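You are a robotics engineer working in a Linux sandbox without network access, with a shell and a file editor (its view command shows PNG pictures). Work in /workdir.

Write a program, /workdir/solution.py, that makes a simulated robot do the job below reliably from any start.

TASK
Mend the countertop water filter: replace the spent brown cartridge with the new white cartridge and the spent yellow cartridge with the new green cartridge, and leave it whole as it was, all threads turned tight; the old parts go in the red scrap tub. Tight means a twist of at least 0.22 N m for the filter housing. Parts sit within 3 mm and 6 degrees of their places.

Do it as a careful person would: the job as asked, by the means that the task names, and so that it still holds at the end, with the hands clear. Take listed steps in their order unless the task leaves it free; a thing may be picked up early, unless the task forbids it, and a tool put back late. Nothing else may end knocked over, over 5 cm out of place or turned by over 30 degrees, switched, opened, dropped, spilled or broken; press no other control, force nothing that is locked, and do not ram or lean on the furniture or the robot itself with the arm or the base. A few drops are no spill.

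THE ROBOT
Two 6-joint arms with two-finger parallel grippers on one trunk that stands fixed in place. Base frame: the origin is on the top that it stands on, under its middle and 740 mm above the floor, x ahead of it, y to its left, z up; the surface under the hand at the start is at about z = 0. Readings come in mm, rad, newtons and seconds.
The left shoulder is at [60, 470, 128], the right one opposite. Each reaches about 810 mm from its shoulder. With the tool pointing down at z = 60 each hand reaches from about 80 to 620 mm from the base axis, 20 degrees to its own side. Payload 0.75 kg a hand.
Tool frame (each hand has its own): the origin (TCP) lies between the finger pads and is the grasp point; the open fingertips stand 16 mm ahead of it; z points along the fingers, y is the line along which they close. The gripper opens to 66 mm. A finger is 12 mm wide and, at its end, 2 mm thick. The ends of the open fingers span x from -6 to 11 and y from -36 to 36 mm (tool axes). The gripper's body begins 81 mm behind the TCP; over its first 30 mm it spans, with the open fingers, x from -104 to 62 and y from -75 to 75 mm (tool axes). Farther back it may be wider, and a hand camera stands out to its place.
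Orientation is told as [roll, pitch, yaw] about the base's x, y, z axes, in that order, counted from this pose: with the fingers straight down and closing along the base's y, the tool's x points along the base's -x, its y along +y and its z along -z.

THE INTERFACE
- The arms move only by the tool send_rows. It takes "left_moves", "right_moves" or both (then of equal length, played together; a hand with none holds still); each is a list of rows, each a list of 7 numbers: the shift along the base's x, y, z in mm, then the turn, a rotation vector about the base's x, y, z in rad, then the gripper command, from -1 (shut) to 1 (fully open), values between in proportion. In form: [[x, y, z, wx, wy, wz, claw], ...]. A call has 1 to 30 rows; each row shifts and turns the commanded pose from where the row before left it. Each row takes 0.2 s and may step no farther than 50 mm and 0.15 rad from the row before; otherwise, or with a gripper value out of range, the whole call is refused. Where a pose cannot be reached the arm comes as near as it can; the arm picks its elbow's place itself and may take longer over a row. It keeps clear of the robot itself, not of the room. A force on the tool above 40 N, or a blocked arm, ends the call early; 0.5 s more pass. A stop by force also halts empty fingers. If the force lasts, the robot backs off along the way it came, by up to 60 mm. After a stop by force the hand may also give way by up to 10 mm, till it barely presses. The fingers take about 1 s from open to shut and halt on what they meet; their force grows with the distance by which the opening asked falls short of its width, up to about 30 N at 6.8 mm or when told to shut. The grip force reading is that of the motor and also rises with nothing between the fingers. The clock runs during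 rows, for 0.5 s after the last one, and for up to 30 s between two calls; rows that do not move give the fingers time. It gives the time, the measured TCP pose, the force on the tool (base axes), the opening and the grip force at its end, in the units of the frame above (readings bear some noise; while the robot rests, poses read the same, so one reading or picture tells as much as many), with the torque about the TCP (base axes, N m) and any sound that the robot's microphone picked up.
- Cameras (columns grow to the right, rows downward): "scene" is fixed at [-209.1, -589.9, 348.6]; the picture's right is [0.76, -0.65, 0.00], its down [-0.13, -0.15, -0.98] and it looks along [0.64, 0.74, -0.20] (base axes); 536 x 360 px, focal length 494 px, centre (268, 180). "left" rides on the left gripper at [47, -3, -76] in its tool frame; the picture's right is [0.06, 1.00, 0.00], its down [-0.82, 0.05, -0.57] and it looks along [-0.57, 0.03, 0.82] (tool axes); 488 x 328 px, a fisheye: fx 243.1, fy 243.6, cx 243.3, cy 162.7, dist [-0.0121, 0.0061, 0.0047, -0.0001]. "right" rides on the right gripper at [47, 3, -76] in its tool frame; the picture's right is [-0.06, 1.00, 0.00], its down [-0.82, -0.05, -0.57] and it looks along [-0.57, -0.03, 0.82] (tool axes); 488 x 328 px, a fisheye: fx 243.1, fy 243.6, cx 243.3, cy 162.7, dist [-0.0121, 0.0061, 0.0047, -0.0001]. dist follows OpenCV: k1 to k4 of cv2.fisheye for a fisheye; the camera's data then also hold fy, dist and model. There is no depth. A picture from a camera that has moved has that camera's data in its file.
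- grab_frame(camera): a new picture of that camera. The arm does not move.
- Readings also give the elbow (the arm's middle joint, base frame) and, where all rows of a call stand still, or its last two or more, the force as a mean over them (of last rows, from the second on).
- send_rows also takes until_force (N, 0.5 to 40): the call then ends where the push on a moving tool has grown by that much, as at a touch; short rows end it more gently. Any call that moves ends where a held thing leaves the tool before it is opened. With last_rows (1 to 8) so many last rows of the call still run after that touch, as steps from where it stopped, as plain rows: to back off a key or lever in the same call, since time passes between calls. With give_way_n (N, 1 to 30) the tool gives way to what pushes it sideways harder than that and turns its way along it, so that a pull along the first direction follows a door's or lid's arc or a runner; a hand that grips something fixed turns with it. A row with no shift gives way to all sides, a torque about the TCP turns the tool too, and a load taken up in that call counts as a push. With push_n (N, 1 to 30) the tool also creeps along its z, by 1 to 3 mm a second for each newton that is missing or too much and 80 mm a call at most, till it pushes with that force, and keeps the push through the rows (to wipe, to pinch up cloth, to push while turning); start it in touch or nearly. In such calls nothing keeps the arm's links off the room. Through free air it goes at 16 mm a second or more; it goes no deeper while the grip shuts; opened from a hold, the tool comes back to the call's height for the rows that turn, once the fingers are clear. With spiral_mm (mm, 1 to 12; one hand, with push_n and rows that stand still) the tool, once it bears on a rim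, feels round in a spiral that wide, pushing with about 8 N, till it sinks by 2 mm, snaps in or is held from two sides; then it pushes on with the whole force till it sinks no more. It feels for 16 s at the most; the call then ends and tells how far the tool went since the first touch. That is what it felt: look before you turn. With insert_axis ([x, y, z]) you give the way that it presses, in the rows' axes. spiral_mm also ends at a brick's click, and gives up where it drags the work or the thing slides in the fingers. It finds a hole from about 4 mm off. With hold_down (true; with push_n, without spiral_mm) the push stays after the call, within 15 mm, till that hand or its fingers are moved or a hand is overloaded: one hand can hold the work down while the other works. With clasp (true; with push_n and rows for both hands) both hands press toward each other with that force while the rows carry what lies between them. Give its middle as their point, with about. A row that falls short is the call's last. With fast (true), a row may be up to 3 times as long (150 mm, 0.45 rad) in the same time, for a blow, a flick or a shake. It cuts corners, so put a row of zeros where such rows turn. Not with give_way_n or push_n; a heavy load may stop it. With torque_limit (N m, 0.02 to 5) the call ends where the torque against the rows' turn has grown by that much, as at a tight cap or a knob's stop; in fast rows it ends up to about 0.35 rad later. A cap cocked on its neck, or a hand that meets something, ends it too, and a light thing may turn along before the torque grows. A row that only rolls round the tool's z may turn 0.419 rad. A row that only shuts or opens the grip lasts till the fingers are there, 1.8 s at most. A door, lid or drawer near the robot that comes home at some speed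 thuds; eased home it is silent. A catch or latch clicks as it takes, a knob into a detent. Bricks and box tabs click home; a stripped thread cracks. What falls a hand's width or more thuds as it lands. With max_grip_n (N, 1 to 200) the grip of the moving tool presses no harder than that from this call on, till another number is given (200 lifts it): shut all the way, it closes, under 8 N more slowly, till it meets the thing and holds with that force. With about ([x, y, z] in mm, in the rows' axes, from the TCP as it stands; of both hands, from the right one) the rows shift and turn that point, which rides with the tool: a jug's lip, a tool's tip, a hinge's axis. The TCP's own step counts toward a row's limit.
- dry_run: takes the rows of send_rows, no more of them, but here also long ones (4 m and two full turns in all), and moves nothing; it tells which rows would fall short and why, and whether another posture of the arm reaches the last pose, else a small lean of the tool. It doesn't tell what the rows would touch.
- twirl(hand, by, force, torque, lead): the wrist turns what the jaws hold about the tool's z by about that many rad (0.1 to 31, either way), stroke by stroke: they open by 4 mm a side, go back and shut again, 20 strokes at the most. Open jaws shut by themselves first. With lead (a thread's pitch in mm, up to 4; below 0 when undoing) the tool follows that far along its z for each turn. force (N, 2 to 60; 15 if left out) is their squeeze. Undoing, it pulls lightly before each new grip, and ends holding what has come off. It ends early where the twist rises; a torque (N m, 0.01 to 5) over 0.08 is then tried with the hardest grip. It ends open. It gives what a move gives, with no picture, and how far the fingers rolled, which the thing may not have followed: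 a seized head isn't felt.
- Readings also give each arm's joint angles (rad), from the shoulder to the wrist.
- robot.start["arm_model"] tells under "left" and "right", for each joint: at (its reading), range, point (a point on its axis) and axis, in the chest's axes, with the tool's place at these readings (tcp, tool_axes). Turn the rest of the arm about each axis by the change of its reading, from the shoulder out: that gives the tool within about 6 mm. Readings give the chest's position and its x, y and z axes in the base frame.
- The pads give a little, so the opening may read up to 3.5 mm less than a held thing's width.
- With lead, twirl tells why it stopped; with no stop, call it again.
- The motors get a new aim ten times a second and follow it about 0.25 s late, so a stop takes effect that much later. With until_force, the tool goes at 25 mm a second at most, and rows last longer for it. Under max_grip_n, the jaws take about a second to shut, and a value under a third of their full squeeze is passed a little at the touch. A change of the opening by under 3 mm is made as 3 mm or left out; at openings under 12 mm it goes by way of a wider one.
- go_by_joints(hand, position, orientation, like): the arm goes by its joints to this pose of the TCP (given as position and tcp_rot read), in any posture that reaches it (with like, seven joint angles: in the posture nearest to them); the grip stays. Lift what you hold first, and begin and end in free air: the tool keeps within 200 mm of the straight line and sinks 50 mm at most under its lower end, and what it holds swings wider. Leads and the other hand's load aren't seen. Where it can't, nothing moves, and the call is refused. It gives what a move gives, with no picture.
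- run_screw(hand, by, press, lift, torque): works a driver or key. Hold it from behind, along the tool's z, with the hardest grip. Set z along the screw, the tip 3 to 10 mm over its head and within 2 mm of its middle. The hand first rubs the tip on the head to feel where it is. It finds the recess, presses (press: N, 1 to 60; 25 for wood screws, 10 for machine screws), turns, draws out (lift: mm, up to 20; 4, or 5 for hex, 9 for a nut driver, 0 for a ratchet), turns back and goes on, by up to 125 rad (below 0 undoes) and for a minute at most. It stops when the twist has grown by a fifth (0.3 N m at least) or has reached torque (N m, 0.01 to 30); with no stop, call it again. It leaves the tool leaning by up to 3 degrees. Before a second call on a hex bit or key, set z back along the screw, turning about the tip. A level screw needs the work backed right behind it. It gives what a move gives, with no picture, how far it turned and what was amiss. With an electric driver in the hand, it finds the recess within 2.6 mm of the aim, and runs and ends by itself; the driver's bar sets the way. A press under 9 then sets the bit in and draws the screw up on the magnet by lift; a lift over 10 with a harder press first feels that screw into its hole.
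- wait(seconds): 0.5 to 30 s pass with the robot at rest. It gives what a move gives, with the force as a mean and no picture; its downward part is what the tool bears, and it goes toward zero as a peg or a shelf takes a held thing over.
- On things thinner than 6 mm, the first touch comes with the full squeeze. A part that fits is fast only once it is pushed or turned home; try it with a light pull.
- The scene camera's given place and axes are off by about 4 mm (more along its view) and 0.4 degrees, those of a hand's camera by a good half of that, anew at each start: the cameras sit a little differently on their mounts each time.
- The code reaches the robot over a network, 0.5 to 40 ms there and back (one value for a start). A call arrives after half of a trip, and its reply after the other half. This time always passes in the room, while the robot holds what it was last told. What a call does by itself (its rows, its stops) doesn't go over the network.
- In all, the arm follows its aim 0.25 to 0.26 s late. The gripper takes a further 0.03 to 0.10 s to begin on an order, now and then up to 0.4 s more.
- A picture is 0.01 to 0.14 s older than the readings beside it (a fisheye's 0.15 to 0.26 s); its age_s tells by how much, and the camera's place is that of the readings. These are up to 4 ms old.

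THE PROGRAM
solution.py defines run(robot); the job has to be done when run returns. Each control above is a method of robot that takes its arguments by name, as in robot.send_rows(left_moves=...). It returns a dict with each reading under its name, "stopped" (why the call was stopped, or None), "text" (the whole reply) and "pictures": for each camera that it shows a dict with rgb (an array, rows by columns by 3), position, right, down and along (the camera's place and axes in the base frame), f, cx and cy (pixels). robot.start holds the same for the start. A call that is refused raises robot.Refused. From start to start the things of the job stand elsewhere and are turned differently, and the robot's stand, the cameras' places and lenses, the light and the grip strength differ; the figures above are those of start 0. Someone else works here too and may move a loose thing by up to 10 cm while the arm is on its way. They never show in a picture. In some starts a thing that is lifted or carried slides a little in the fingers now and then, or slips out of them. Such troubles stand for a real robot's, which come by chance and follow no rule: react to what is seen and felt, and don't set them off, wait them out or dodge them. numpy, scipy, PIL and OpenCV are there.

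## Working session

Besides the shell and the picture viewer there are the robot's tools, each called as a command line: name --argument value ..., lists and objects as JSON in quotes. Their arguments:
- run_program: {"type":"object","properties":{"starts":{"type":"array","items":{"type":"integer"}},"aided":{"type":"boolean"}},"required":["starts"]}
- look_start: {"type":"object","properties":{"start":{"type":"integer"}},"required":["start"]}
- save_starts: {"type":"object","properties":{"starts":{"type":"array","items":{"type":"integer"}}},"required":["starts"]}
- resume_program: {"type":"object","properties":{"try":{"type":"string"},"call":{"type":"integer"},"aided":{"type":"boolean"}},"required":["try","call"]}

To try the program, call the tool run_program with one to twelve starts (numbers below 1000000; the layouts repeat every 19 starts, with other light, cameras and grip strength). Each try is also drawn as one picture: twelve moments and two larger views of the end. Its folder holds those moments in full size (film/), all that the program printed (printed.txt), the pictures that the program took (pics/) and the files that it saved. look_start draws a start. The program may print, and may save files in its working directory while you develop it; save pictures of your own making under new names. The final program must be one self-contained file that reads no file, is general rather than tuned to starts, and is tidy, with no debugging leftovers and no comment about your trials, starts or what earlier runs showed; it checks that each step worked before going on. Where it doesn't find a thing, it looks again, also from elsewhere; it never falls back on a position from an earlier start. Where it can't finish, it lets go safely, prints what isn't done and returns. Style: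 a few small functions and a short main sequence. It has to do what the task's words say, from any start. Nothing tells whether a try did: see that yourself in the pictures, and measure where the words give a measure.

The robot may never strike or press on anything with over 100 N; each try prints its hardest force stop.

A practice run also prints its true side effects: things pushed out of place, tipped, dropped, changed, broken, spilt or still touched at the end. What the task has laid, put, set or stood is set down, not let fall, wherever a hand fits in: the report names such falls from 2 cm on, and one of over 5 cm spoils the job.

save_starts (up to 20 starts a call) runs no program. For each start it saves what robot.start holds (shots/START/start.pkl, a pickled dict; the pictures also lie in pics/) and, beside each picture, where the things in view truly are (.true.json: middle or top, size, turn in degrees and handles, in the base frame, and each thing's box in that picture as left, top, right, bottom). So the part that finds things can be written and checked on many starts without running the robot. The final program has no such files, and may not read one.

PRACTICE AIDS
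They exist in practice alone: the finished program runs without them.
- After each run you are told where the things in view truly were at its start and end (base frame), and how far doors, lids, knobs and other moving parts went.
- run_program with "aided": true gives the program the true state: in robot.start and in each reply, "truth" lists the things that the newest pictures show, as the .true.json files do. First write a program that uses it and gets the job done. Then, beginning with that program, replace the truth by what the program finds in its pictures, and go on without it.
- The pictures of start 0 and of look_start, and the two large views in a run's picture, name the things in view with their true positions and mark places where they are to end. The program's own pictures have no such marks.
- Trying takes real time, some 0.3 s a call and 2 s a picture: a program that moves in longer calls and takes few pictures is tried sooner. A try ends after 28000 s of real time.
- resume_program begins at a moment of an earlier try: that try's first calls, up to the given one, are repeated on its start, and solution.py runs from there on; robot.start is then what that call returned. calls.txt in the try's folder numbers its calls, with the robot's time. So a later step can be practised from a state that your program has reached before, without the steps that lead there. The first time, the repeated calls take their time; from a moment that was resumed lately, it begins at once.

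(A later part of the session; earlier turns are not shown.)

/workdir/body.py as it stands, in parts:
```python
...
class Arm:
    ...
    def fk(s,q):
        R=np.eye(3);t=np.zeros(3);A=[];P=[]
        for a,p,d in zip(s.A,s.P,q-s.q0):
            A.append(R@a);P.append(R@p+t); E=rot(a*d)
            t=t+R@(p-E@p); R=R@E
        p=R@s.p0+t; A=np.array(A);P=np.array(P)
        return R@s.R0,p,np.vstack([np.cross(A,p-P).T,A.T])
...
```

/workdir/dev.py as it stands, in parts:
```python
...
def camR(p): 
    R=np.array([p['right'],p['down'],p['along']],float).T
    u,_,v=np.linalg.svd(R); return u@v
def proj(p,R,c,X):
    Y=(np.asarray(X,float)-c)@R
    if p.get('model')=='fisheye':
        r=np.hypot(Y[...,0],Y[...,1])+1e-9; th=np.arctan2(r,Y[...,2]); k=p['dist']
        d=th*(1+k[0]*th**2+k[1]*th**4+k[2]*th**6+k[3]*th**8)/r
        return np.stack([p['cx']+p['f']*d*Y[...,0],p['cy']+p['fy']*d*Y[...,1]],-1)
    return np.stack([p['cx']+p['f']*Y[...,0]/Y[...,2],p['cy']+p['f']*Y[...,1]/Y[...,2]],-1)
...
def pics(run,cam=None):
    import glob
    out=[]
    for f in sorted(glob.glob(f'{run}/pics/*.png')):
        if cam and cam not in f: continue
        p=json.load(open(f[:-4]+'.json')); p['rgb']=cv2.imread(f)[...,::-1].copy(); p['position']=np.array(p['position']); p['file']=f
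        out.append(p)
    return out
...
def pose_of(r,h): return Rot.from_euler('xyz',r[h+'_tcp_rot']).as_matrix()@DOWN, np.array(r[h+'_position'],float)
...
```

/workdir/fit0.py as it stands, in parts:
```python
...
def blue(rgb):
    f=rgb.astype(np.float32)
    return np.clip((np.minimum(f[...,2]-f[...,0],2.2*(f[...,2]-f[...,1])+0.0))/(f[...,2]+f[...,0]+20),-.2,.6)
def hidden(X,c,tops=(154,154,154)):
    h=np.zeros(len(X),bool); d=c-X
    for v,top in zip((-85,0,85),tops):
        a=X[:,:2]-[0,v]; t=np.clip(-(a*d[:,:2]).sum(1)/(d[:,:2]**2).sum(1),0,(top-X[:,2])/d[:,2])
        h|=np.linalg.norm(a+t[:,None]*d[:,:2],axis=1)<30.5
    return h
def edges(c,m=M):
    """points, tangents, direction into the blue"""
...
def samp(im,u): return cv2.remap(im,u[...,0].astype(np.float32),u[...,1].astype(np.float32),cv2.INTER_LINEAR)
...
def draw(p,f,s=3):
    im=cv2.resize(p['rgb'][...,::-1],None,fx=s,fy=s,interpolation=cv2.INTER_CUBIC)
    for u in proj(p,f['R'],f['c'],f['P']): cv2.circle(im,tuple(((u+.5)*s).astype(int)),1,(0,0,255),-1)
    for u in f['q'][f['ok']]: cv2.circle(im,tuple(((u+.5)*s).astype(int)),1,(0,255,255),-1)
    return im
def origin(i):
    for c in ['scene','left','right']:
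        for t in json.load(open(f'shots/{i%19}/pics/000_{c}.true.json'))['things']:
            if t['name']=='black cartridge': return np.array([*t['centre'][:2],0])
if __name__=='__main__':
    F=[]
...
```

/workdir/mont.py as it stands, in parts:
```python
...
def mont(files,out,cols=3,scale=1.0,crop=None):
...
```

View /workdir/v/m.png

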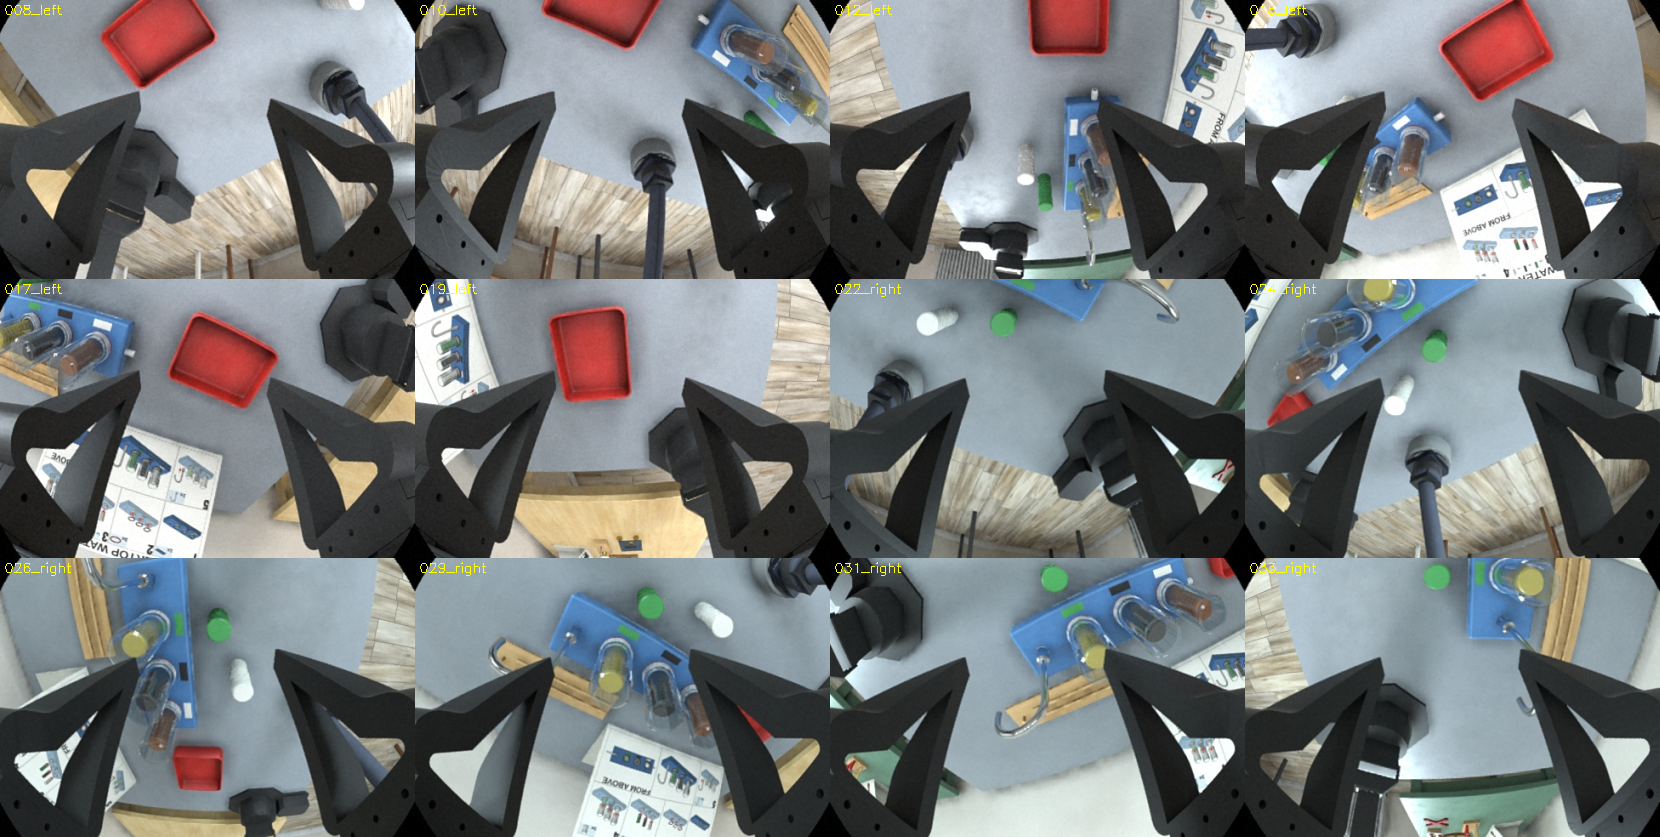

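```bash
cd /workdir; cat > fit1.py <<'EOF'
from dev import *
import fit0
from fit0 import blue,samp,hidden
M=dict(w=55.,v0=-195.,v1=130.,r=4.,lx=-40.,lw=7.,ll=18.,zl=38.3,dr=16.,dz=132.)
MOUNT={}
def fingermask(p,gap):
    Rc,c=p['mountR'],p['mountc']; m=np.zeros(p['rgb'].shape[:2],np.uint8)
    for s in(-1,1):
        P=np.array([(13,-2,19),(13,7,19),(-8,-2,19),(22,45,-35),(24,60,-74),(-40,60,-74),(-35,-2,-70)],float); P[:,1]=s*(P[:,1]+gap/2)
        E=np.vstack([a+(b-a)*t for a in P for b in P for t in(0,.25,.5)])
        cv2.fillConvexPoly(m,cv2.convexHull(proj(p,Rc,c,E).astype(np.int32)),1)
    return m
def discs(c,m):
    P=[];T=[];N=[];K=[]
    for j,v in enumerate((-85,0,85)):
        C=np.array([0,v,m['dz']]); d=c-C
        a=np.arctan2(-d[1],-d[0])+np.radians(np.linspace(-105,105,29))
        n=np.c_[np.cos(a),np.sin(a),0*a]; X=C+m['dr']*n
        hit=X+(c-X)*((153-X[:,2])/(c[2]-X[:,2]))[:,None]
        ok=np.linalg.norm(hit[:,:2]-C[:2],axis=1)<22
        P.append(X[ok]);T.append(np.cross([0,0,1],n)[ok]);N.append(-n[ok]);K+=[7+j]*ok.sum()
    return np.vstack(P),np.vstack(T),np.vstack(N),np.array(K,int)
def model(c,m):
    a=fit0.edges(c,m); b=discs(c,m)
    return [np.concatenate([x,y]) for x,y in zip(a,b)]
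def match(p,R,c,L,m=M):
    P,T,N,K=model(c,m)
    u=proj(p,R,c,P); t=proj(p,R,c,P+T*.5)-u; t/=np.linalg.norm(t,axis=1)[:,None]
    n=t[:,::-1]*[1,-1]; n*=np.sign(((proj(p,R,c,P+N*.5)-u)*n).sum(1))[:,None]
    h,w=p['rgb'].shape[:2]
    ok=(~hidden(P,c)|(K>6))&(u[:,0]>4)&(u[:,0]<w-5)&(u[:,1]>4)&(u[:,1]<h-5)&(np.hypot(u[:,0]-p['cx'],u[:,1]-p['cy'])<255)
    ok&=samp(p['fm'],u[None])[0]==0
    s=np.arange(-L-4,L+4.01,.5); U=u[:,None]+s[:,None]*n[:,None]
    b=samp(p['blue'],U); rgb=samp(p['f32'],U)
    bb=np.clip(b,0.05,0.3)/.25
    for j,v in enumerate((-85,0,85)):
        if (K==7+j).any():
            g=np.array([[a,v+b,133] for a in(-8,0,8) for b in(-8,0,8)])
            col=np.median(samp(p['f32'],proj(p,R,c,g)[None])[0],0)
            d=np.linalg.norm(np.log(rgb[K==7+j]+15)-np.log(col+15),axis=2)
            bb[K==7+j]=np.clip(1.2-d/.4,0,1)
    step=(bb[:,10:]+bb[:,8:-2]-bb[:,2:-8]-bb[:,:-10])/2
    step=step[:,3:-3]; sc=step*(1-0.3*np.abs(s[8:-8])/L)
    i=sc.argmax(1)+8; ok&=step.max(1)>0.36
    I=np.arange(len(P))
    for it in range(2):
        win=rgb[I[:,None],np.clip(i[:,None]+np.arange(-4,5),0,len(s)-1)]
        a,z=win[:,:2].mean(1),win[:,-2:].mean(1); d=z-a
        al=((win-a[:,None])*d[:,None]).sum(2)/((d*d).sum(1)[:,None]+1e-6)
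        e=s[i]+(0.5-np.clip(al,0,1).mean(1))*4.5
        i=np.clip(np.round((e-s[0])*2).astype(int),5,len(s)-6)
    return ok,u+e[:,None]*n,n,P,K
def fit(p,R,c,Ls=(20,14,10,6,4,3,2),m=M):
    p['blue']=blue(p['rgb']); p['f32']=p['rgb'].astype(np.float32)
    R0,c0=R,c
    for L in Ls:
        ok,q,n,P,K=match(p,R,c,L,m)
        if L>12: ok&=K<7
        if ok.sum()<20: return None
        def res(x):
            R2=Rot.from_rotvec(x[:3]/200).as_matrix()@R
            return np.r_[((proj(p,R2,c+x[3:],P[ok])-q[ok])*n[ok]).sum(1),Rot.from_matrix(R2@R0.T).as_rotvec()/0.05*L/4,(c+x[3:]-c0)/10*L/4]
        o=least_squares(res,np.zeros(6),loss='cauchy',f_scale=max(.5,L/4))
        R=Rot.from_rotvec(o.x[:3]/200).as_matrix()@R; c=c+o.x[3:]
    r=o.fun[:-6]; cov=np.linalg.inv(o.jac.T@o.jac)
    return dict(R=R,c=c,ok=ok,q=q,n=n,K=K,P=P,r=r,sd=np.sqrt(np.diag(cov))*[.286,.286,.286,1,1,1])
RUNS={5:'runs/007_start5',18:'runs/008_start18',16:'runs/008_start16',8:'runs/008_start8',4:'runs/008_start4'}
def load(i):
    st,LOG=pickle.load(open(RUNS[i]+'/log.pkl','rb')); out=[]
    for e in LOG:
        if e[0]!='pic': continue
        _,h,q,p,r,tag,truth=e
        Rt,pt=pose_of(r,h); p['mountR']=Rt.T@camR(p); p['mountc']=Rt.T@(p['position']-pt)
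        p.update(h=h,q=q,tag=tag,Rt=Rt,pt=pt,fm=None); p['fm']=fingermask(p,66); out.append(p)
    return st,out
if __name__=='__main__':
    ALL={}
    for i in RUNS:
        st,ps=load(i); O=fit0.origin(i); ALL[i]=[]
        for p in ps:
            f=fit(p,camR(p),p['position']-O); ALL[i].append((p,f))
            if f is None or p['tag']!='cal' or i not in(5,8): continue
            D=f['R']@camR(p).T
            tcp=f['c']+O+D@(p['pt']-p['position'])
            print(i,p['h'][0],f['ok'].sum(),(f['K'][f['ok']]>6).sum(),'med',np.median(abs(f['r'])).round(2),'rot',np.degrees(Rot.from_matrix(D).as_rotvec()),'dtcp',(tcp-p['pt']).round(1),'sd',f['sd'][[0,1]])
    pickle.dump(ALL,open('F.pkl','wb'))
    import mont
    C=[(p,f) for i in (5,8) for p,f in ALL[i] if f and p['tag']=='cal']
    ims=[]
    for k in (1,4,12,16):
        p,f=C[k]; im=fit0.draw(p,f,2); cs,_=cv2.findContours(cv2.resize(p['fm'],None,fx=2,fy=2),0,1); cv2.drawContours(im,cs,-1,(255,0,255),1); ims.append(im)
    mont.mont(ims,'v/m.png',2,0.9)
EOF
python3 fit1.py
```

```text
5 l 227 51 med 0.44 rot [-1.49 -0.83 -4.36] dtcp [-4.6 -3.1 -0.1] sd [0.24 0.25]
5 l 189 26 med 0.43 rot [-1.31 -0.69 -4.35] dtcp [-3.8 -3.9  1.3] sd [0.26 0.41]
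5 l 192 36 med 0.33 rot [-1.14 -1.2  -4.37] dtcp [-4.5 -4.9  2.1] sd [0.22 0.27]
5 l 216 42 med 0.24 rot [-2.02  0.21 -4.27] dtcp [-0.8 -2.8 -2.6] sd [0.21 0.37]
5 l 88 28 med 0.29 rot [-1.66 -0.45 -4.5 ] dtcp [-5.1 -4.6 -0.5] sd [0.43 0.3 ]
5 l 130 46 med 0.42 rot [-0.98 -1.76 -3.66] dtcp [-3.8 -6.6  1.8] sd [0.26 0.27]
5 l 85 27 med 0.16 rot [-3.35 -1.84 -4.34] dtcp [-5.1 -5.6 -1.9] sd [0.24 0.31]
5 l 237 60 med 0.4 rot [-1.35 -0.93 -4.4 ] dtcp [-4.8 -3.4  0.8] sd [0.23 0.22]
5 l 203 22 med 0.21 rot [-2.06  2.42 -4.33] dtcp [ 8.9 -6.7 -6.2] sd [0.21 0.42]
5 l 218 31 med 0.27 rot [-1.13  4.1  -5.  ] dtcp [12.3 -0.5  1.2] sd [0.27 0.55]
5 r 93 12 med 0.71 rot [  2.19 -24.07   0.52] dtcp [-71.5  -6.5 -17.8] sd [0.51 0.48]
5 r 81 16 med 0.91 rot [  1.54 -11.05   4.07] dtcp [-24.1  -3.7  -2.1] sd [0.24 0.51]
5 r 84 20 med 0.86 rot [  1.81 -10.68   3.87] dtcp [-24.8  -3.4   0.8] sd [0.24 0.59]
5 r 100 32 med 0.78 rot [ 0.22 -3.94  5.58] dtcp [ 3.9  3.6 -3.9] sd [0.25 0.55]
5 r 86 29 med 0.23 rot [-1.8  -3.54 -1.59] dtcp [ 4.6  1.7 -5.7] sd [0.26 0.19]
5 r 111 49 med 0.46 rot [-1.33 -3.01 -0.92] dtcp [ 3.6  6.4 -5.5] sd [0.22 0.18]
5 r 81 27 med 0.09 rot [-1.91 -2.62 -0.88] dtcp [ 1.5  5.5 -4.9] sd [0.29 0.2 ]
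5 r 113 46 med 0.67 rot [ 0.01 -1.54  1.97] dtcp [ 7.9  3.3 -2.1] sd [0.27 0.34]
5 r 120 19 med 0.68 rot [-0.6   8.17  5.75] dtcp [ 39.3   4.3 -10.2] sd [0.32 0.51]
5 r 216 25 med 0.22 rot [-2.29 -1.4  -1.47] dtcp [13.3  8.  -2.1] sd [0.3  0.45]
5 r 205 31 med 0.25 rot [-2.68 -3.56 -1.95] dtcp [ 1.1  4.3 -9.3] sd [0.19 0.21]
5 r 218 22 med 0.28 rot [-0.19  0.06 -1.33] dtcp [20.2 11.4  3.3] sd [0.33 0.62]
8 l 205 77 med 0.23 rot [ 2.16 -3.04 -2.72] dtcp [6.9 1.4 1.9] sd [0.19 0.18]
8 l 158 50 med 0.36 rot [ 2.36 -2.99 -3.16] dtcp [7.3 0.3 2.1] sd [0.22 0.26]
8 l 139 43 med 0.33 rot [ 2.58 -3.1  -3.18] dtcp [6.9 0.3 2.3] sd [0.23 0.26]
8 l 177 51 med 0.23 rot [ 2.2  -3.11 -3.35] dtcp [7.  0.6 1.6] sd [0.17 0.23]
8 l 77 29 med 0.17 rot [ 2.6  -2.35 -2.31] dtcp [5.2 2.7 0.7] sd [0.45 0.26]
8 l 121 52 med 0.31 rot [ 0.44 -3.31 -3.07] dtcp [ 6.4 -1.8 -1.4] sd [0.2  0.23]
8 l 85 28 med 0.17 rot [-0.25 -3.5  -3.01] dtcp [ 1.8 -1.3 -2.2] sd [0.28 0.36]
8 l 206 77 med 0.25 rot [ 2.09 -3.08 -2.83] dtcp [6.7 1.5 0.9] sd [0.19 0.2 ]
8 l 136 0 med 0.43 rot [  1.38 -31.31  -2.41] dtcp [-91.1   3.1 -48.3] sd [0.46 1.19]
8 l 184 7 med 0.13 rot [ 0.29  2.85 -2.9 ] dtcp [30.9  3.7 -9.4] sd [0.39 0.51]
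8 l 192 29 med 0.21 rot [ 1.91 -2.91 -2.78] dtcp [ 6.5  1.8 -2.9] sd [0.27 0.29]
8 l 196 24 med 0.16 rot [ 0.02  2.37 -3.23] dtcp [28.4  2.6  3.1] sd [0.22 0.54]
8 r 260 72 med 0.45 rot [-2.06  1.46 -1.04] dtcp [ 3.9 -5.8  4.5] sd [0.14 0.19]
8 r 221 54 med 0.44 rot [-1.98  1.52 -1.27] dtcp [ 4.1 -5.8  4.4] sd [0.13 0.2 ]
8 r 212 57 med 0.36 rot [-1.99  1.49 -1.25] dtcp [ 4.2 -5.8  4.3] sd [0.14 0.2 ]
8 r 215 40 med 0.49 rot [-2.03  1.57 -1.28] dtcp [ 4.  -6.2  4.7] sd [0.14 0.24]
8 r 96 29 med 0.16 rot [-2.22  1.71 -1.05] dtcp [ 5.7 -5.6  5.1] sd [0.17 0.22]
8 r 115 40 med 0.23 rot [-1.3   1.8  -0.98] dtcp [ 3.9 -8.7  5.4] sd [0.37 0.17]
8 r 78 24 med 0.09 rot [-1.87  2.12 -1.17] dtcp [ 5.  -8.3  4.5] sd [0.42 0.2 ]
8 r 266 75 med 0.37 rot [-1.91  1.57 -0.99] dtcp [ 4.2 -5.8  4.4] sd [0.14 0.18]
8 r 215 41 med 0.37 rot [-2.41  1.86 -1.16] dtcp [ 7.1 -5.6  4.5] sd [0.18 0.27]
8 r 196 7 med 0.19 rot [-3.23  4.13 -1.11] dtcp [14.4 -0.5  8.3] sd [0.49 0.51]
8 r 193 29 med 0.2 rot [-2.06  1.05 -0.15] dtcp [ 6.  -6.2  7.1] sd [0.18 0.21]
8 r 208 11 med 0.2 rot [-2.83  4.26 -2.  ] dtcp [16.4 -4.1  7.1] sd [0.32 0.61]
```

View /workdir/v/m.png

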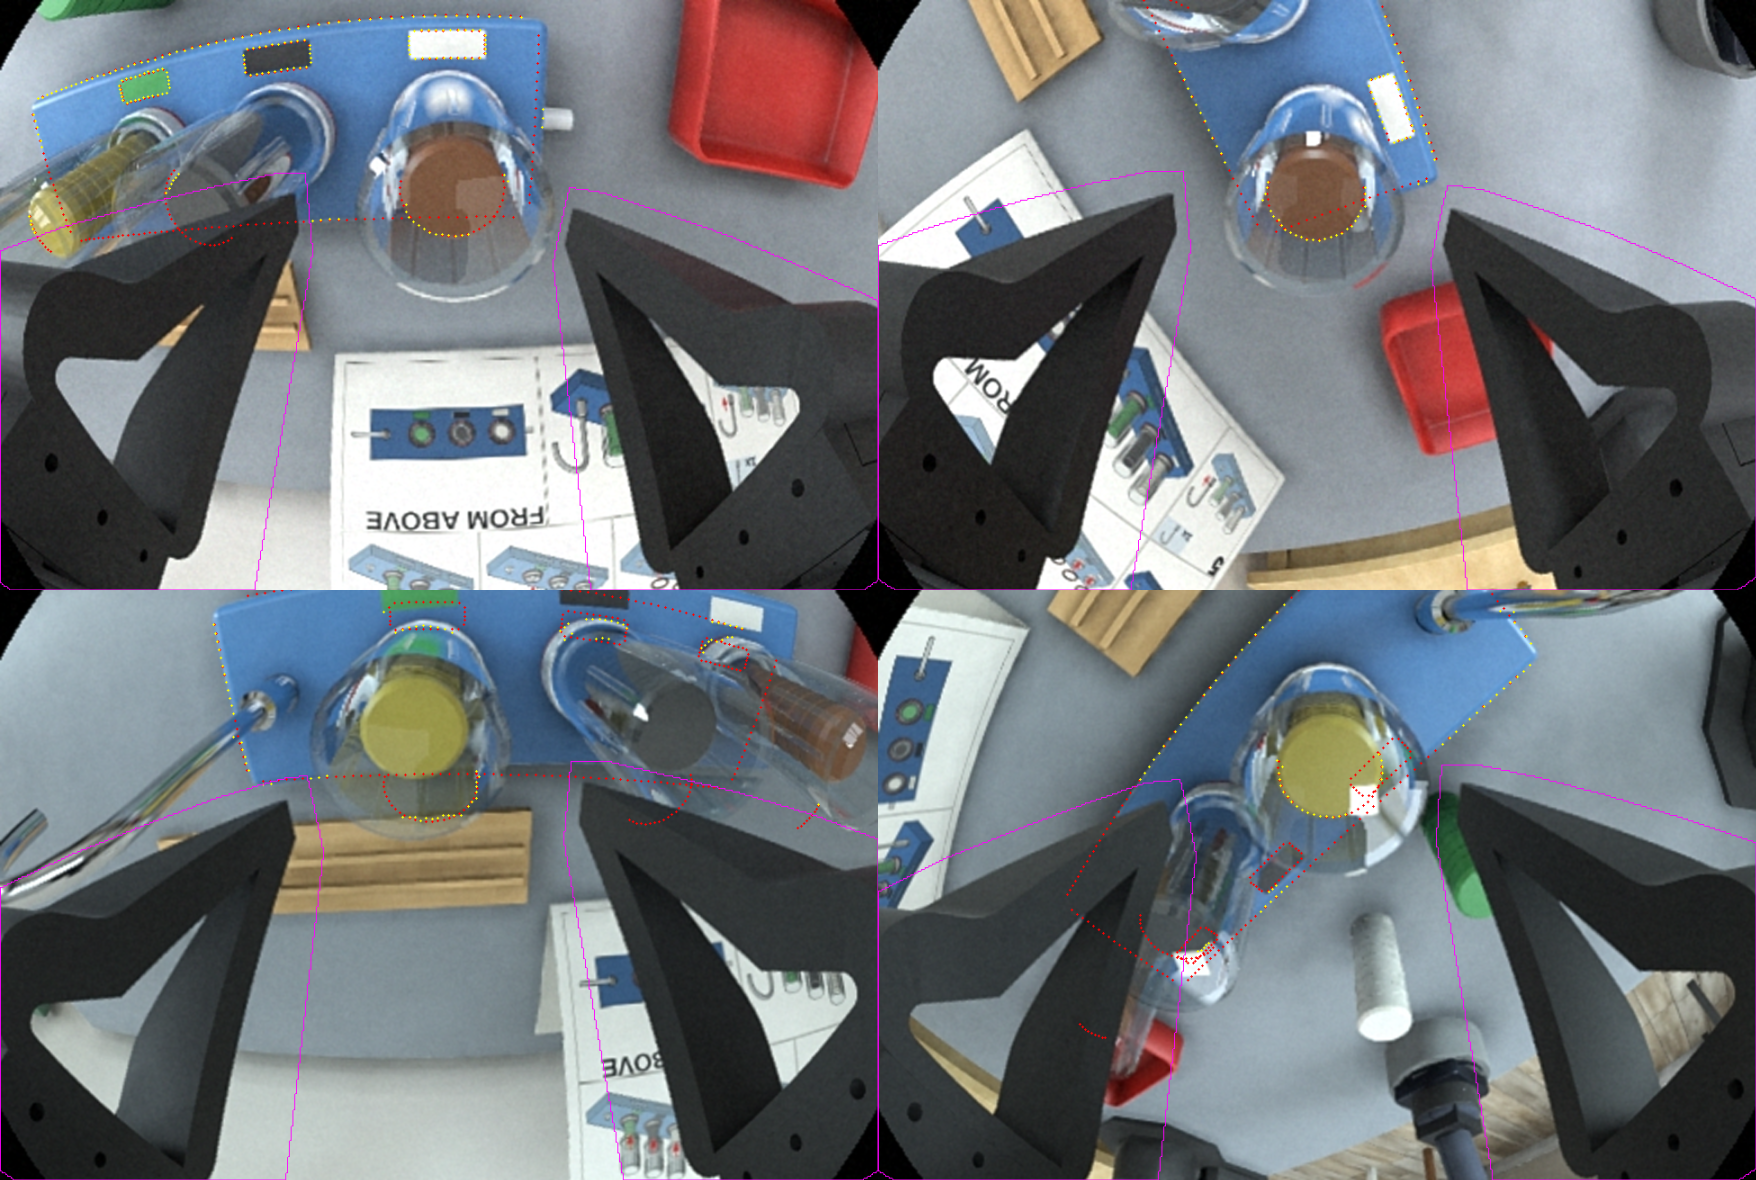

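```bash
cd /workdir; cat > bund.py <<'EOF'
from fit1 import *
import sys
rot=lambda v: cv2.Rodrigues(np.asarray(v,float))[0]
ALL=pickle.load(open('F.pkl','rb'))
def campose(K,p,x):
    R0,p0,_=K.fk(p['q']); R1,p1,J=K.fk(p['q']+x[:6]/300+x[12:18]/300*p['grav'])
    Rt=R1@R0.T@p['Rt']; pt=p['pt']+p1-p0
    return Rt@rot(x[6:9]/300)@p['mountR'], pt+Rt@(p['mountc']+x[9:12])
def solve(K,ps,O,x,m,sig,Ls,own=False):
    for L in Ls:
        obs=[]
        for p in ps:
            R,c=campose(K,p,x); ok,q,n,P,k=match(p,R,c-O,L,m)
            obs.append((q[ok],n[ok],P[ok],k[ok]))
        def res(x):
            out=[]
            for p,(q,n,P,k) in zip(ps,obs):
                R,c=campose(K,p,x); out.append(((proj(p,R,c-O,P)-q)*n).sum(1))
            r=np.concatenate(out); s=max(.5,L/4)
            return np.r_[np.sign(r)*s*np.sqrt(np.log1p((r/s)**2))*.3,x/sig]
        o=least_squares(res,x,max_nfev=8); x=o.x
    return x,obs,o
if __name__=='__main__':
  M.update(v1=135.)
  OUT={}
  for i in RUNS:
    st,_=pickle.load(open(RUNS[i]+'/log.pkl','rb')); O=fit0.origin(i)
    for h in('left','right'):
        K=Kin(st,h); V=[(p,f) for p,f in ALL[i] if p['h']==h]
        for p,f in V:
            J=K.fk(p['q'])[2]; p['grav']=-J[2]/400
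        good=[(p,f) for p,f in V if f and np.median(abs(f['r']))<.47 and (f['K'][f['ok']]>6).sum()>24 and np.degrees(Rot.from_matrix(f['R']@camR(p).T).magnitude())<7]
        sig=np.r_[[10]*6,[10]*3,[3]*3,[1e-3]*6]
        def r0(x):
            return np.r_[np.concatenate([np.r_[(campose(K,p,x)[1]-O-f['c'])/3,Rot.from_matrix(campose(K,p,x)[0]@f['R'].T).as_rotvec()*60] for p,f in good]),x/sig]
        x=least_squares(r0,np.zeros(18),loss='soft_l1').x
        ps=[p for p,f in V]
        x,obs,o=solve(K,ps,O,x,M,sig,(10,6,4,3))
        r=np.concatenate([((proj(p,*(lambda R,c:(R,c-O))(*campose(K,p,x)),P)-q)*n).sum(1) for p,(q,n,P,k) in zip(ps,obs)]); k=np.concatenate([b[3] for b in obs])
        print(i,h[0],len(r),'med',np.median(abs(r)).round(2),'dq',np.degrees(x[:6]/300).round(1),'mount',np.degrees(x[6:9]/300).round(1),x[9:12].round(1),'bias',np.array([np.median(r[k==j]) for j in range(10)]))
        OUT[i,h]=(K,ps,O,x)
  pickle.dump(OUT,open('B.pkl','wb'))
EOF
time python3 bund.py 2>&1 | grep -v Warn
```

```text
5 l 2520 med 0.49 dq [ 0.4  0.6 -1.   0.5 -0.7 -2.4] mount [-0.1 -0.   1.4] [ 0.5  3.1 -2.2] bias [-0.36 -0.3  -0.55 -0.78 -0.01  0.03 -0.19  0.04 -0.46  0.44]
5 r 2961 med 0.45 dq [ 1.5  0.7 -0.4 -3.3 -0.8  1.7] mount [-0.3 -0.1  1.2] [-2.5  1.2  3.1] bias [-0.17 -0.69 -0.26 -0.    0.02  0.17 -0.17  0.21  0.    0.18]
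18 l 2242 med 0.51 dq [ 0.   0.1  0.2 -0.7  0.3 -0.3] mount [-0.1 -0.   0.5] [-2.  -0.3  0.2] bias [-0.16 -0.63 -0.52 -0.68 -0.05  0.14 -0.16  0.04 -0.03  0.42]
18 r 3210 med 0.49 dq [ 0.8 -0.5  0.8 -1.3 -1.5 -2.5] mount [-0.1 -0.3 -1.6] [ 2.6 -2.4 -3. ] bias [-0.08 -0.69 -0.59 -0.08 -0.32 -0.02 -0.26  0.2   0.2   0.24]
16 l 2778 med 0.53 dq [ 0.9  0.4 -0.  -0.8 -2.1 -1.2] mount [-0.  -0.1  0.3] [-1.9  3.3 -4.3] bias [ 0.02 -0.18 -0.65 -0.51 -0.35  0.16 -0.41 -0.03 -0.21  0.59]
16 r 3194 med 0.53 dq [-0.6  0.1  0.8  2.7 -1.8  3. ] mount [-0.3 -0.2  2.1] [-1.2  2.7 -4.8] bias [-0.35 -0.18 -0.69 -0.13 -0.33 -0.08 -0.18  0.61  0.07 -0.  ]
8 l 2775 med 0.49 dq [ 1.   0.9 -0.8 -3.4  0.6 -1.1] mount [-0.4 -0.1  0.8] [-2.3  0.8 -3.6] bias [-0.04 -0.57 -0.22 -0.89 -0.3   0.13 -0.36  0.07  0.07  0.42]
8 r 2905 med 0.46 dq [-1.1  1.  -1.2  0.5  2.8  0.1] mount [-0.2 -0.   0. ] [ 0.5  0.6 -6.1] bias [-0.13 -0.52 -0.54 -0.09 -0.07  0.01 -0.19  0.26  0.09 -0.04]
4 l 2199 med 0.51 dq [ 0.9  0.2  0.4 -2.5 -1.1  1.5] mount [-0.1  0.1 -1. ] [-0.1 -1.5 -5.2] bias [-0.1  -0.48 -0.68 -0.62 -0.29  0.13 -0.16 -0.01 -0.14  0.23]
4 r 3203 med 0.58 dq [-0.8  1.4 -1.3 -0.6  3.  -0.5] mount [ 0.1  0.1 -0. ] [ 0.7 -1.6 -3.5] bias [-0.39 -0.26 -0.5  -0.11 -0.36 -0.04 -0.15  0.15  0.2   0.51]
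real	0m49.308s
user	1m13.322s
sys	0m1.401s
```

```bash
cd /workdir; cat > dims.py <<'EOF'
from bund import *
OUT=pickle.load(open('B.pkl','rb'))
M.update(v1=135.)
keys=['w','v0','v1','r','lx','lw','ll','zl','dr','dz']
V=[]
for (i,h),(K,ps,O,x) in OUT.items():
    for p in ps:
        R,c=campose(K,p,x); V.append([p,R,c-O,(i,h),R.copy(),c-O])
for it in range(4):
    H=np.zeros((10,10));g=np.zeros(10);al=[]
    for v in V:
        p,R,c=v[:3]; f=fit(p,R,c,Ls=(3,2.5),m=M); v[6:]=[f]
        if f is None or f['ok'].sum()<110 or (f['K'][f['ok']]>6).sum()<25: continue
        v[1],v[2]=R,c=f['R'],f['c']; ok=f['ok'];q=f['q'][ok];n=f['n'][ok]
        def res(x):
            m=dict(M); 
            for k,d in zip(keys,x[6:]): m[k]+=d
            P=model(c,m)[0]
            if len(P)!=len(ok): return None
            return ((proj(p,rot(x[:3]/200)@R,c+x[3:6],P[ok])-q)*n).sum(1)
        r=res(np.zeros(16)); 
        if r is None: continue
        J=[res(np.eye(16)[k]*1e-3) for k in range(16)]
        if any(j is None for j in J): continue
        J=(np.array(J)-r).T/1e-3; w=1/(1+(r/.5)**2); A=J.T@(J*w[:,None]); b=J.T@(w*r); al.append(r)
        S=A[6:,:6]@np.linalg.inv(A[:6,:6]); H+=A[6:,6:]-S@A[:6,6:]; g+=b[6:]-S@b[:6]
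    reg=np.diag([0,0,0,0,0,0,0,1e5,0,0.]); d=-np.linalg.solve(H+reg+np.eye(10)*5,g)*1.3
    for k,e in zip(keys,d): M[k]+=e
    print(len(al),np.median(abs(np.concatenate(al))).round(3),{k:round(float(v),2) for k,v in M.items()})
pickle.dump((M,V),open('D.pkl','wb'))
EOF
time python3 dims.py 2>&1 | grep -v Warn
```

```text
105 0.307 {'w': 54.87, 'v0': -195.1, 'v1': 134.96, 'r': 6.25, 'lx': -41.02, 'lw': 7.14, 'll': 18.12, 'zl': 38.3, 'dr': 16.21, 'dz': 131.47}
104 0.129 {'w': 55.05, 'v0': -195.49, 'v1': 135.18, 'r': 7.42, 'lx': -41.12, 'lw': 7.13, 'll': 18.13, 'zl': 38.3, 'dr': 16.3, 'dz': 131.33}
104 0.127 {'w': 55.14, 'v0': -195.69, 'v1': 135.29, 'r': 7.96, 'lx': -41.19, 'lw': 7.13, 'll': 18.13, 'zl': 38.3, 'dr': 16.32, 'dz': 131.29}
103 0.126 {'w': 55.19, 'v0': -195.8, 'v1': 135.35, 'r': 8.21, 'lx': -41.21, 'lw': 7.13, 'll': 18.12, 'zl': 38.3, 'dr': 16.33, 'dz': 131.26}
real	0m19.026s
user	0m17.412s
sys	0m1.766s
```

```bash
cd /workdir; cat > dev2.py <<'EOF'
from bund import *
OUT=pickle.load(open('B.pkl','rb')); m,V=pickle.load(open('D.pkl','rb'))
M.update(w=55.1,v0=-195.6,v1=135.3,r=8.,lx=-41.2,lw=7.1,ll=18.1,dr=16.3,dz=131.3)
for key,(K,ps,O,x) in OUT.items():
    G=[]
    for v in V:
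        if v[3]!=key: continue
        p=v[0]; f=fit(p,v[1],v[2],Ls=(3,2.5,2),m=M)
        if f and f['ok'].sum()>70 and (f['K'][f['ok']]>6).sum()>20 and np.median(abs(f['r']))<.2: G.append((p,f))
    for name,sig in [('off',np.r_[[10]*6,[2]*3,[3]*3,[1e-3]*6]),('sag',np.r_[[10]*6,[2]*3,[3]*3,[5]*6])]:
        def dev(x):
            out=[]
            for p,f in G:
                R,c=campose(K,p,x); l=p['mountR'].T@(-p['mountc']+[0,0,50])
                out.append(np.r_[f['c']+O+f['R']@l-c-R@l,np.degrees(Rot.from_matrix(f['R']@R.T).as_rotvec())])
            return np.array(out)
        o=least_squares(lambda x:np.r_[(dev(x)/[1,1,1,.3,.3,.3]).ravel(),x/sig],x,loss='soft_l1'); D=dev(o.x); y=o.x
        print(key,name,len(G),'rms',np.sqrt((D**2).mean(0)),'dq',np.degrees(y[:6]/300).round(1),'mnt',np.degrees(y[6:9]/300).round(1),y[9:12].round(1),np.degrees(y[[13,14,16]]/300).round(1) if name=='sag' else '')
    if key in[(8,'left'),(4,'right')]:
        for (p,f),d in zip(G,D): print('    ',p['tag'],p['q'].round(2),d.round(1))
EOF
python3 dev2.py 2>&1 | grep -v Warn
```

```text
(5, 'left') off 12 rms [0.79 0.74 1.5  0.21 0.39 0.11] dq [ 0.7  0.3 -1.1  0.1 -0.4 -3.5] mnt [-0.2  0.1  0. ] [-0.1  1.4  1.7] 
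(5, 'left') sag 12 rms [0.69 0.81 1.21 0.22 0.41 0.1 ] dq [ 0.7 -0.3 -0.9  0.1 -0.5 -3.4] mnt [-0.2  0.1  0. ] [-0.1  1.5  1. ] [ 0.4 -0.1  0.1]
(5, 'right') off 15 rms [0.99 0.34 0.44 0.11 0.28 0.09] dq [ 1.5  0.8 -0.2 -3.2 -1.   2.8] mnt [-0.3  0.1  0.1] [-3.1  0.5  1.6] 
(5, 'right') sag 15 rms [0.99 0.33 0.43 0.1  0.28 0.09] dq [ 1.5  0.8 -0.3 -3.2 -1.   2.8] mnt [-0.3  0.1  0.1] [-3.1  0.5  1.6] [-0.   0.2 -0. ]
(18, 'left') off 10 rms [0.66 0.76 0.84 0.14 0.19 0.12] dq [-0.1  0.3 -0.3 -0.5  0.6 -0.8] mnt [-0.1  0.   0. ] [-2.1 -0.8  0.6] 
(18, 'left') sag 10 rms [0.69 0.69 0.78 0.14 0.2  0.12] dq [-0.1  0.1 -0.3 -0.5  0.6 -0.8] mnt [-0.1  0.   0. ] [-2.1 -0.8  0.4] [ 0.2  0.1 -0. ]
(18, 'right') off 16 rms [0.99 0.69 0.98 0.14 0.28 0.1 ] dq [ 0.6 -0.1  0.4 -1.1 -1.1 -4.2] mnt [-0.1 -0.1 -0.1] [ 2.1 -1.  -2.8] 
(18, 'right') sag 16 rms [1.01 0.64 0.66 0.12 0.3  0.1 ] dq [ 0.6 -0.7  0.7 -1.1 -1.1 -4.2] mnt [-0.2 -0.1 -0.1] [ 2.2 -1.  -3. ] [ 0.7 -0.4 -0.5]
(16, 'left') off 13 rms [1.06 0.99 1.41 0.26 0.27 0.14] dq [ 1.4 -0.1 -0.  -1.1 -1.9 -1.1] mnt [-0.3  0.2  0. ] [-3.3  1.9 -1.2] 
(16, 'left') sag 13 rms [0.91 0.81 1.29 0.25 0.25 0.14] dq [ 1.4 -0.7 -0.1 -1.1 -1.7 -1.1] mnt [-0.3  0.3  0. ] [-3.5  2.  -0.5] [ 0.6 -0.2  0. ]
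(16, 'right') off 14 rms [0.6  0.57 1.1  0.21 0.23 0.15] dq [-0.3 -0.3  0.8  2.4 -1.6  5.2] mnt [-0.2  0.1  0.1] [-2.3  1.1 -1.3] 
(16, 'right') sag 14 rms [0.54 0.59 0.68 0.25 0.21 0.15] dq [-0.3 -1.1  0.6  2.4 -1.5  5.2] mnt [-0.3  0.1  0.1] [-2.2  1.1 -1.2] [0.9 0.1 0.1]
(8, 'left') off 15 rms [0.55 0.82 0.74 0.27 0.24 0.16] dq [ 1.1  0.9 -1.  -3.3  0.8 -1.8] mnt [-0.4  0.1  0. ] [-2.9  0.6 -3.3] 
(8, 'left') sag 15 rms [0.54 0.84 0.73 0.27 0.21 0.16] dq [ 1.1  0.9 -1.2 -3.3  0.8 -1.8] mnt [-0.4  0.1  0. ] [-2.9  0.5 -2.9] [0.  0.1 0.2]
     survey [ 1.11 -0.13  1.52  0.    1.77 -1.56] [-0.6 -2.9 -1.2  0.9  0.   0.2]
     survey [ 1.11 -0.13  1.52  0.    1.77 -0.51] [ 0.4  1.   0.8 -0.1  0.  -0. ]
     survey [ 1.11 -0.13  1.52 -0.    1.76  0.49] [-0.3  0.3  1.2  0.2 -0.2 -0.3]
     survey [ 1.11 -0.13  1.52  0.    1.77  1.54] [-0.4 -0.7  0.4  0.4 -0.1  0.2]
     cal [ 1.08  0.17  1.35 -0.    1.64  1.08] [0.2 0.2 0.5 0.  0.  0.1]
     cal [ 1.08  0.16  1.5  -0.    1.49  1.08] [ 0.  -0.3  0.4  0.1  0.   0.1]
     cal [1.07 0.14 1.52 0.   1.48 1.07] [-0.  -0.   0.1  0.1 -0.   0. ]
     cal [1.09 0.16 1.5  0.   1.48 1.09] [-0.1 -0.2  0.   0.   0.   0. ]
     cal [1.08 0.15 1.51 0.   1.49 2.28] [ 0.4  0.2 -0.8 -0.1  0.1 -0.2]
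     cal [ 1.08  0.14  1.52  0.    1.48 -0.12] [-0.1  0.2 -0.3 -0.1 -0.2  0.2]
     cal [ 1.08  0.14  1.52 -0.    1.48 -1.32] [-0.3  0.  -1.6 -0.  -0.1 -0. ]
     cal [1.08 0.15 1.36 0.   1.64 1.08] [-0.   0.1 -0.3 -0.   0.  -0. ]
     cal [ 1.25  0.19  1.3  -0.    1.65  1.25] [ 1.8  0.4  0.6 -0.2  0.3 -0.2]
     cal [0.96 0.26 1.22 0.34 1.88 1.03] [-0.3 -0.4  0.2 -0.  -0.3  0.1]
     cal [ 1.48 -0.01  1.56 -0.29  1.57  1.48] [ 0.   0.2 -0.3 -0.1  0.6 -0.3]
(8, 'right') off 13 rms [1.08 0.86 0.59 0.21 0.14 0.07] dq [-1.4  0.9 -1.2  0.8  2.8 -0.3] mnt [-0.1  0.  -0. ] [ 0.5  1.  -4.2] 
(8, 'right') sag 13 rms [1.06 0.89 0.55 0.21 0.13 0.07] dq [-1.4  1.1 -1.3  0.8  2.9 -0.3] mnt [-0.1  0.  -0. ] [ 0.6  1.  -4. ] [-0.2  0.   0. ]
(4, 'left') off 12 rms [0.86 0.66 0.92 0.18 0.26 0.15] dq [ 1.1  0.3 -0.2 -2.7 -0.6  2.8] mnt [-0.2  0.  -0.1] [ 0.1 -0.9 -4.4] 
(4, 'left') sag 12 rms [0.85 0.66 0.9  0.18 0.26 0.15] dq [ 1.1  0.2 -0.2 -2.7 -0.6  2.8] mnt [-0.2  0.  -0.1] [ 0.1 -0.9 -4.6] [ 0.1  0.1 -0. ]
(4, 'right') off 13 rms [1.55 0.94 0.69 0.23 0.46 0.17] dq [-1.   1.2 -1.6 -0.5  3.3 -0.9] mnt [ 0.   0.2 -0. ] [ 0.2 -1.5 -0.1] 
(4, 'right') sag 13 rms [1.56 0.93 0.68 0.22 0.45 0.17] dq [-1.   1.4 -1.4 -0.4  3.3 -0.9] mnt [ 0.   0.2 -0. ] [ 0.3 -1.5 -0. ] [-0.2 -0.3 -0.1]
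     survey [ 1.11 -0.13  1.52 -0.    1.76 -1.56] [ 2.1 -1.1  0.1  0.3  0.5  0.3]
     survey [ 1.11 -0.13  1.52 -0.01  1.76  0.49] [ 2.3 -1.3 -0.5  0.1  0.3 -0.1]
     survey [ 1.11 -0.13  1.52 -0.    1.76  1.54] [ 4.4 -1.5  1.1 -0.1  1.2  0.2]
     survey [ 1.11 -0.13  1.52 -0.    1.76  2.59] [ 0.7 -0.3 -1.1  0.   0.1 -0.2]
     cal [0.92 0.14 1.4  0.   1.62 0.92] [-0.4 -0.1 -0.   0.   0.1  0. ]
     cal [0.92 0.12 1.54 0.   1.47 0.92] [-0.3  0.4  0.2  0.   0.1 -0. ]
     cal [0.92 0.14 1.51 0.   1.49 0.92] [-0.6  0.3 -1.   0.   0.  -0. ]
     cal [0.92 0.11 1.55 0.   1.47 0.92] [-0.1  0.1 -0.4  0.1 -0.1 -0. ]
     cal [ 0.92  0.13  1.54 -0.    1.47  2.11] [-0.8  0.9  0.6 -0.5 -0.   0.2]
     cal [ 0.92  0.12  1.53  0.    1.48 -1.48] [-0.5  2.  -0.3 -0.4 -0.5  0.1]
     cal [0.92 0.13 1.39 0.   1.62 0.92] [ 0.1  0.6  0.1  0.1  0.  -0. ]
     cal [ 1.1   0.13  1.39 -0.    1.63  1.1 ] [ 0.7  0.7  1.3  0.1  0.1 -0.1]
     cal [0.81 0.26 1.22 0.3  1.93 0.88] [-0.1 -0.3  0.2 -0.3 -0.7 -0.3]
```

```bash
cd /workdir; python3 - <<'EOF'
from fit1 import *
np.set_printoptions(precision=0,suppress=True,linewidth=200)
for i in (5,8,4):
  st,LOG=pickle.load(open(RUNS[i]+'/log.pkl','rb'))
  for h in('left','right'):
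    E=[e for e in LOG if e[0]=='mv' and e[1]==h]
    lag=np.array([e[2]-e[3] for e in E])*1000; mv=np.array([e[3]-e[4] for e in E])*1000
    s=''
    for j in range(6):
        f=lambda m: f'{np.median(lag[m,j]):.0f}±{lag[m,j].std():.0f}' if m.any() else '-'
        s+=f' j{j+1}: {f(mv[:,j]>40)},{f((mv[:,j]>3)&(mv[:,j]<=40))}/{f(mv[:,j]<-40)},{f((mv[:,j]<-3)&(mv[:,j]>=-40))} |'
    print(i,h[0],s)
    if i==5 and h=='left':
        for e,l,m in list(zip(E,lag,mv))[7:19]: print('   lag',l,'mv',m)
for i in range(19):
  for c in ['scene','left','right']:
    for t in json.load(open(f'shots/{i}/pics/000_{c}.true.json'))['things']:
        if t['name']=='leaflet': L=t
print(L)
# mast: triangulate by eye later
ims=[]
for i in (1,9):
    p=pics(f'shots/{i}','scene')[0]; im=cv2.resize(p['rgb'][...,::-1],None,fx=1.5,fy=1.5)
    for X,r in [((0,0,z),45) for z in(0,45)]+[((0,0,100),35)]+[((-(z-100)*.25,0,z),15) for z in (200,300,400,500)]:
        a=np.linspace(0,6.3,20); u=proj(p,camR(p),p['position'],np.array(X)+r*np.c_[np.cos(a),np.sin(a),0*a])
        cv2.polylines(im,[(u*1.5).astype(np.int32)],True,(0,255,255))
    ims.append(im[:,:500])
for i in (7,):
    p=pics(f'shots/{i}','scene')[0]; im=cv2.resize(p['rgb'][...,::-1],None,fx=1.5,fy=1.5)
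    for X,r in [((0,0,z),45) for z in(0,45)]+[((0,0,100),35)]+[((-(z-100)*.25,0,z),15) for z in (200,300,400,500)]:
        a=np.linspace(0,6.3,20); u=proj(p,camR(p),p['position'],np.array(X)+r*np.c_[np.cos(a),np.sin(a),0*a])
        cv2.polylines(im,[(u*1.5).astype(np.int32)],True,(0,255,255))
    ims.append(im[:,300:800])
cv2.imwrite('v/m.png',np.hstack(ims))
EOF
```

```text
5 l  j1: 4±0,3±2/-7±1,-6±2 | j2: -11±11,-2±5/-26±11,-29±9 | j3: -5±5,-16±9/-14±19,-31±9 | j4: 1±0,1±0/-7±0,-0±2 | j5: 3±9,4±7/-2±3,4±3 | j6: 10±4,6±3/-7±3,-5±3 |
   lag [ -8.  11. -53.   1.  18. -11.] mv [  -25.   822.  -995.     7.   191. -1505.]
   lag [ -8. -35.  -7.  -0.   3.  -9.] mv [  -3.  -68.  281.   -3. -213.   -7.]
   lag [ -8. -36.  -7.  -2.   0.   8.] mv [  0. -21.   0.   0.   3.   0.]
   lag [ -6. -34.  -7.   1.  -1.   3.] mv [-2. -2.  0. -4. -2.  7.]
   lag [ 1. -6. -7.  2.  0. -4.] mv [ 2. 19.  0.  2. -1. -9.]
   lag [ -5. -30.  -8.   2.   0.  -1.] mv [-11. -30.  14.   0.  -6.  -7.]
   lag [  4.  -3. -33.  -0.   3.   7.] mv [  0.   2. -22.   2.  -3.   0.]
   lag [  6.  -3. -16.   0.   5.   6.] mv [ 2.  4. 28. -2.  2.  4.]
   lag [  3.   2. -37.   0.  13.  11.] mv [ 21.   8. -27.   0.   5.  10.]
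   lag [ -6.   4. -41.   0.  17.  10.] mv [-2.  4. -1.  0.  3.  6.]
   lag [ -6.  -2. -29.  -2.   7.   7.] mv [ -1.   7. -16.   2.  14.   3.]
   lag [ -6. -36.  -2.  -1.  -2.  10.] mv [  -9.   -7.   12.   -2.  -14. 1185.]
5 r  j1: 4±3,-/-10±2,-8±0 | j2: 0±2,-5±2/-20±4,-23±5 | j3: -4±5,-8±3/-31±4,-22±6 | j4: 8±1,2±2/-6±0,1±1 | j5: 12±3,1±5/9±4,2±5 | j6: 5±3,2±1/-4±3,-5±1 |
8 l  j1: 3±3,5±2/-7±1,-6±2 | j2: -5±2,-7±5/-18±4,-27±4 | j3: -2±3,-3±4/-24±5,-15±4 | j4: 4±4,0±1/-5±0,-1±2 | j5: 3±4,-0±3/-1±3,2±3 | j6: 9±4,8±0/-4±3,-4±1 |
8 r  j1: 3±1,5±1/-8±3,-6±2 | j2: -5±1,-8±3/-22±7,-32±6 | j3: -0±3,-5±3/-17±5,-13±2 | j4: 5±1,1±1/-6±0,-1±1 | j5: 1±2,-1±2/-1±2,-2±5 | j6: 4±3,3±2/-12±3,-8±2 |
4 l  j1: 4±1,7±2/-1±1,-5±1 | j2: -9±9,-12±3/-20±9,-35±8 | j3: -0±2,1±5/-18±15,-10±5 | j4: -2±0,-1±2/-9±0,-2±1 | j5: -6±8,-3±4/-4±3,-2±4 | j6: 6±3,4±2/-4±4,-0±1 |
4 r  j1: 5±2,7±4/-5±4,-2±0 | j2: -3±2,-6±2/-17±3,-22±4 | j3: -3±3,-5±1/-23±3,-19±4 | j4: 5±3,2±2/-6±0,1±1 | j5: -2±2,-2±4/-2±3,-0±2 | j6: 8±3,3±2/-4±3,-0±1 |
{'name': 'leaflet', 'centre': [608.0, 43.0, 133.0], 'size': [420.0, 193.0, 265.0], 'yaw': -89.0, 'tilt': 0, 'foot_top_z': [0.0, 265.0], 'box': [247, 157, 448, 329]}
```

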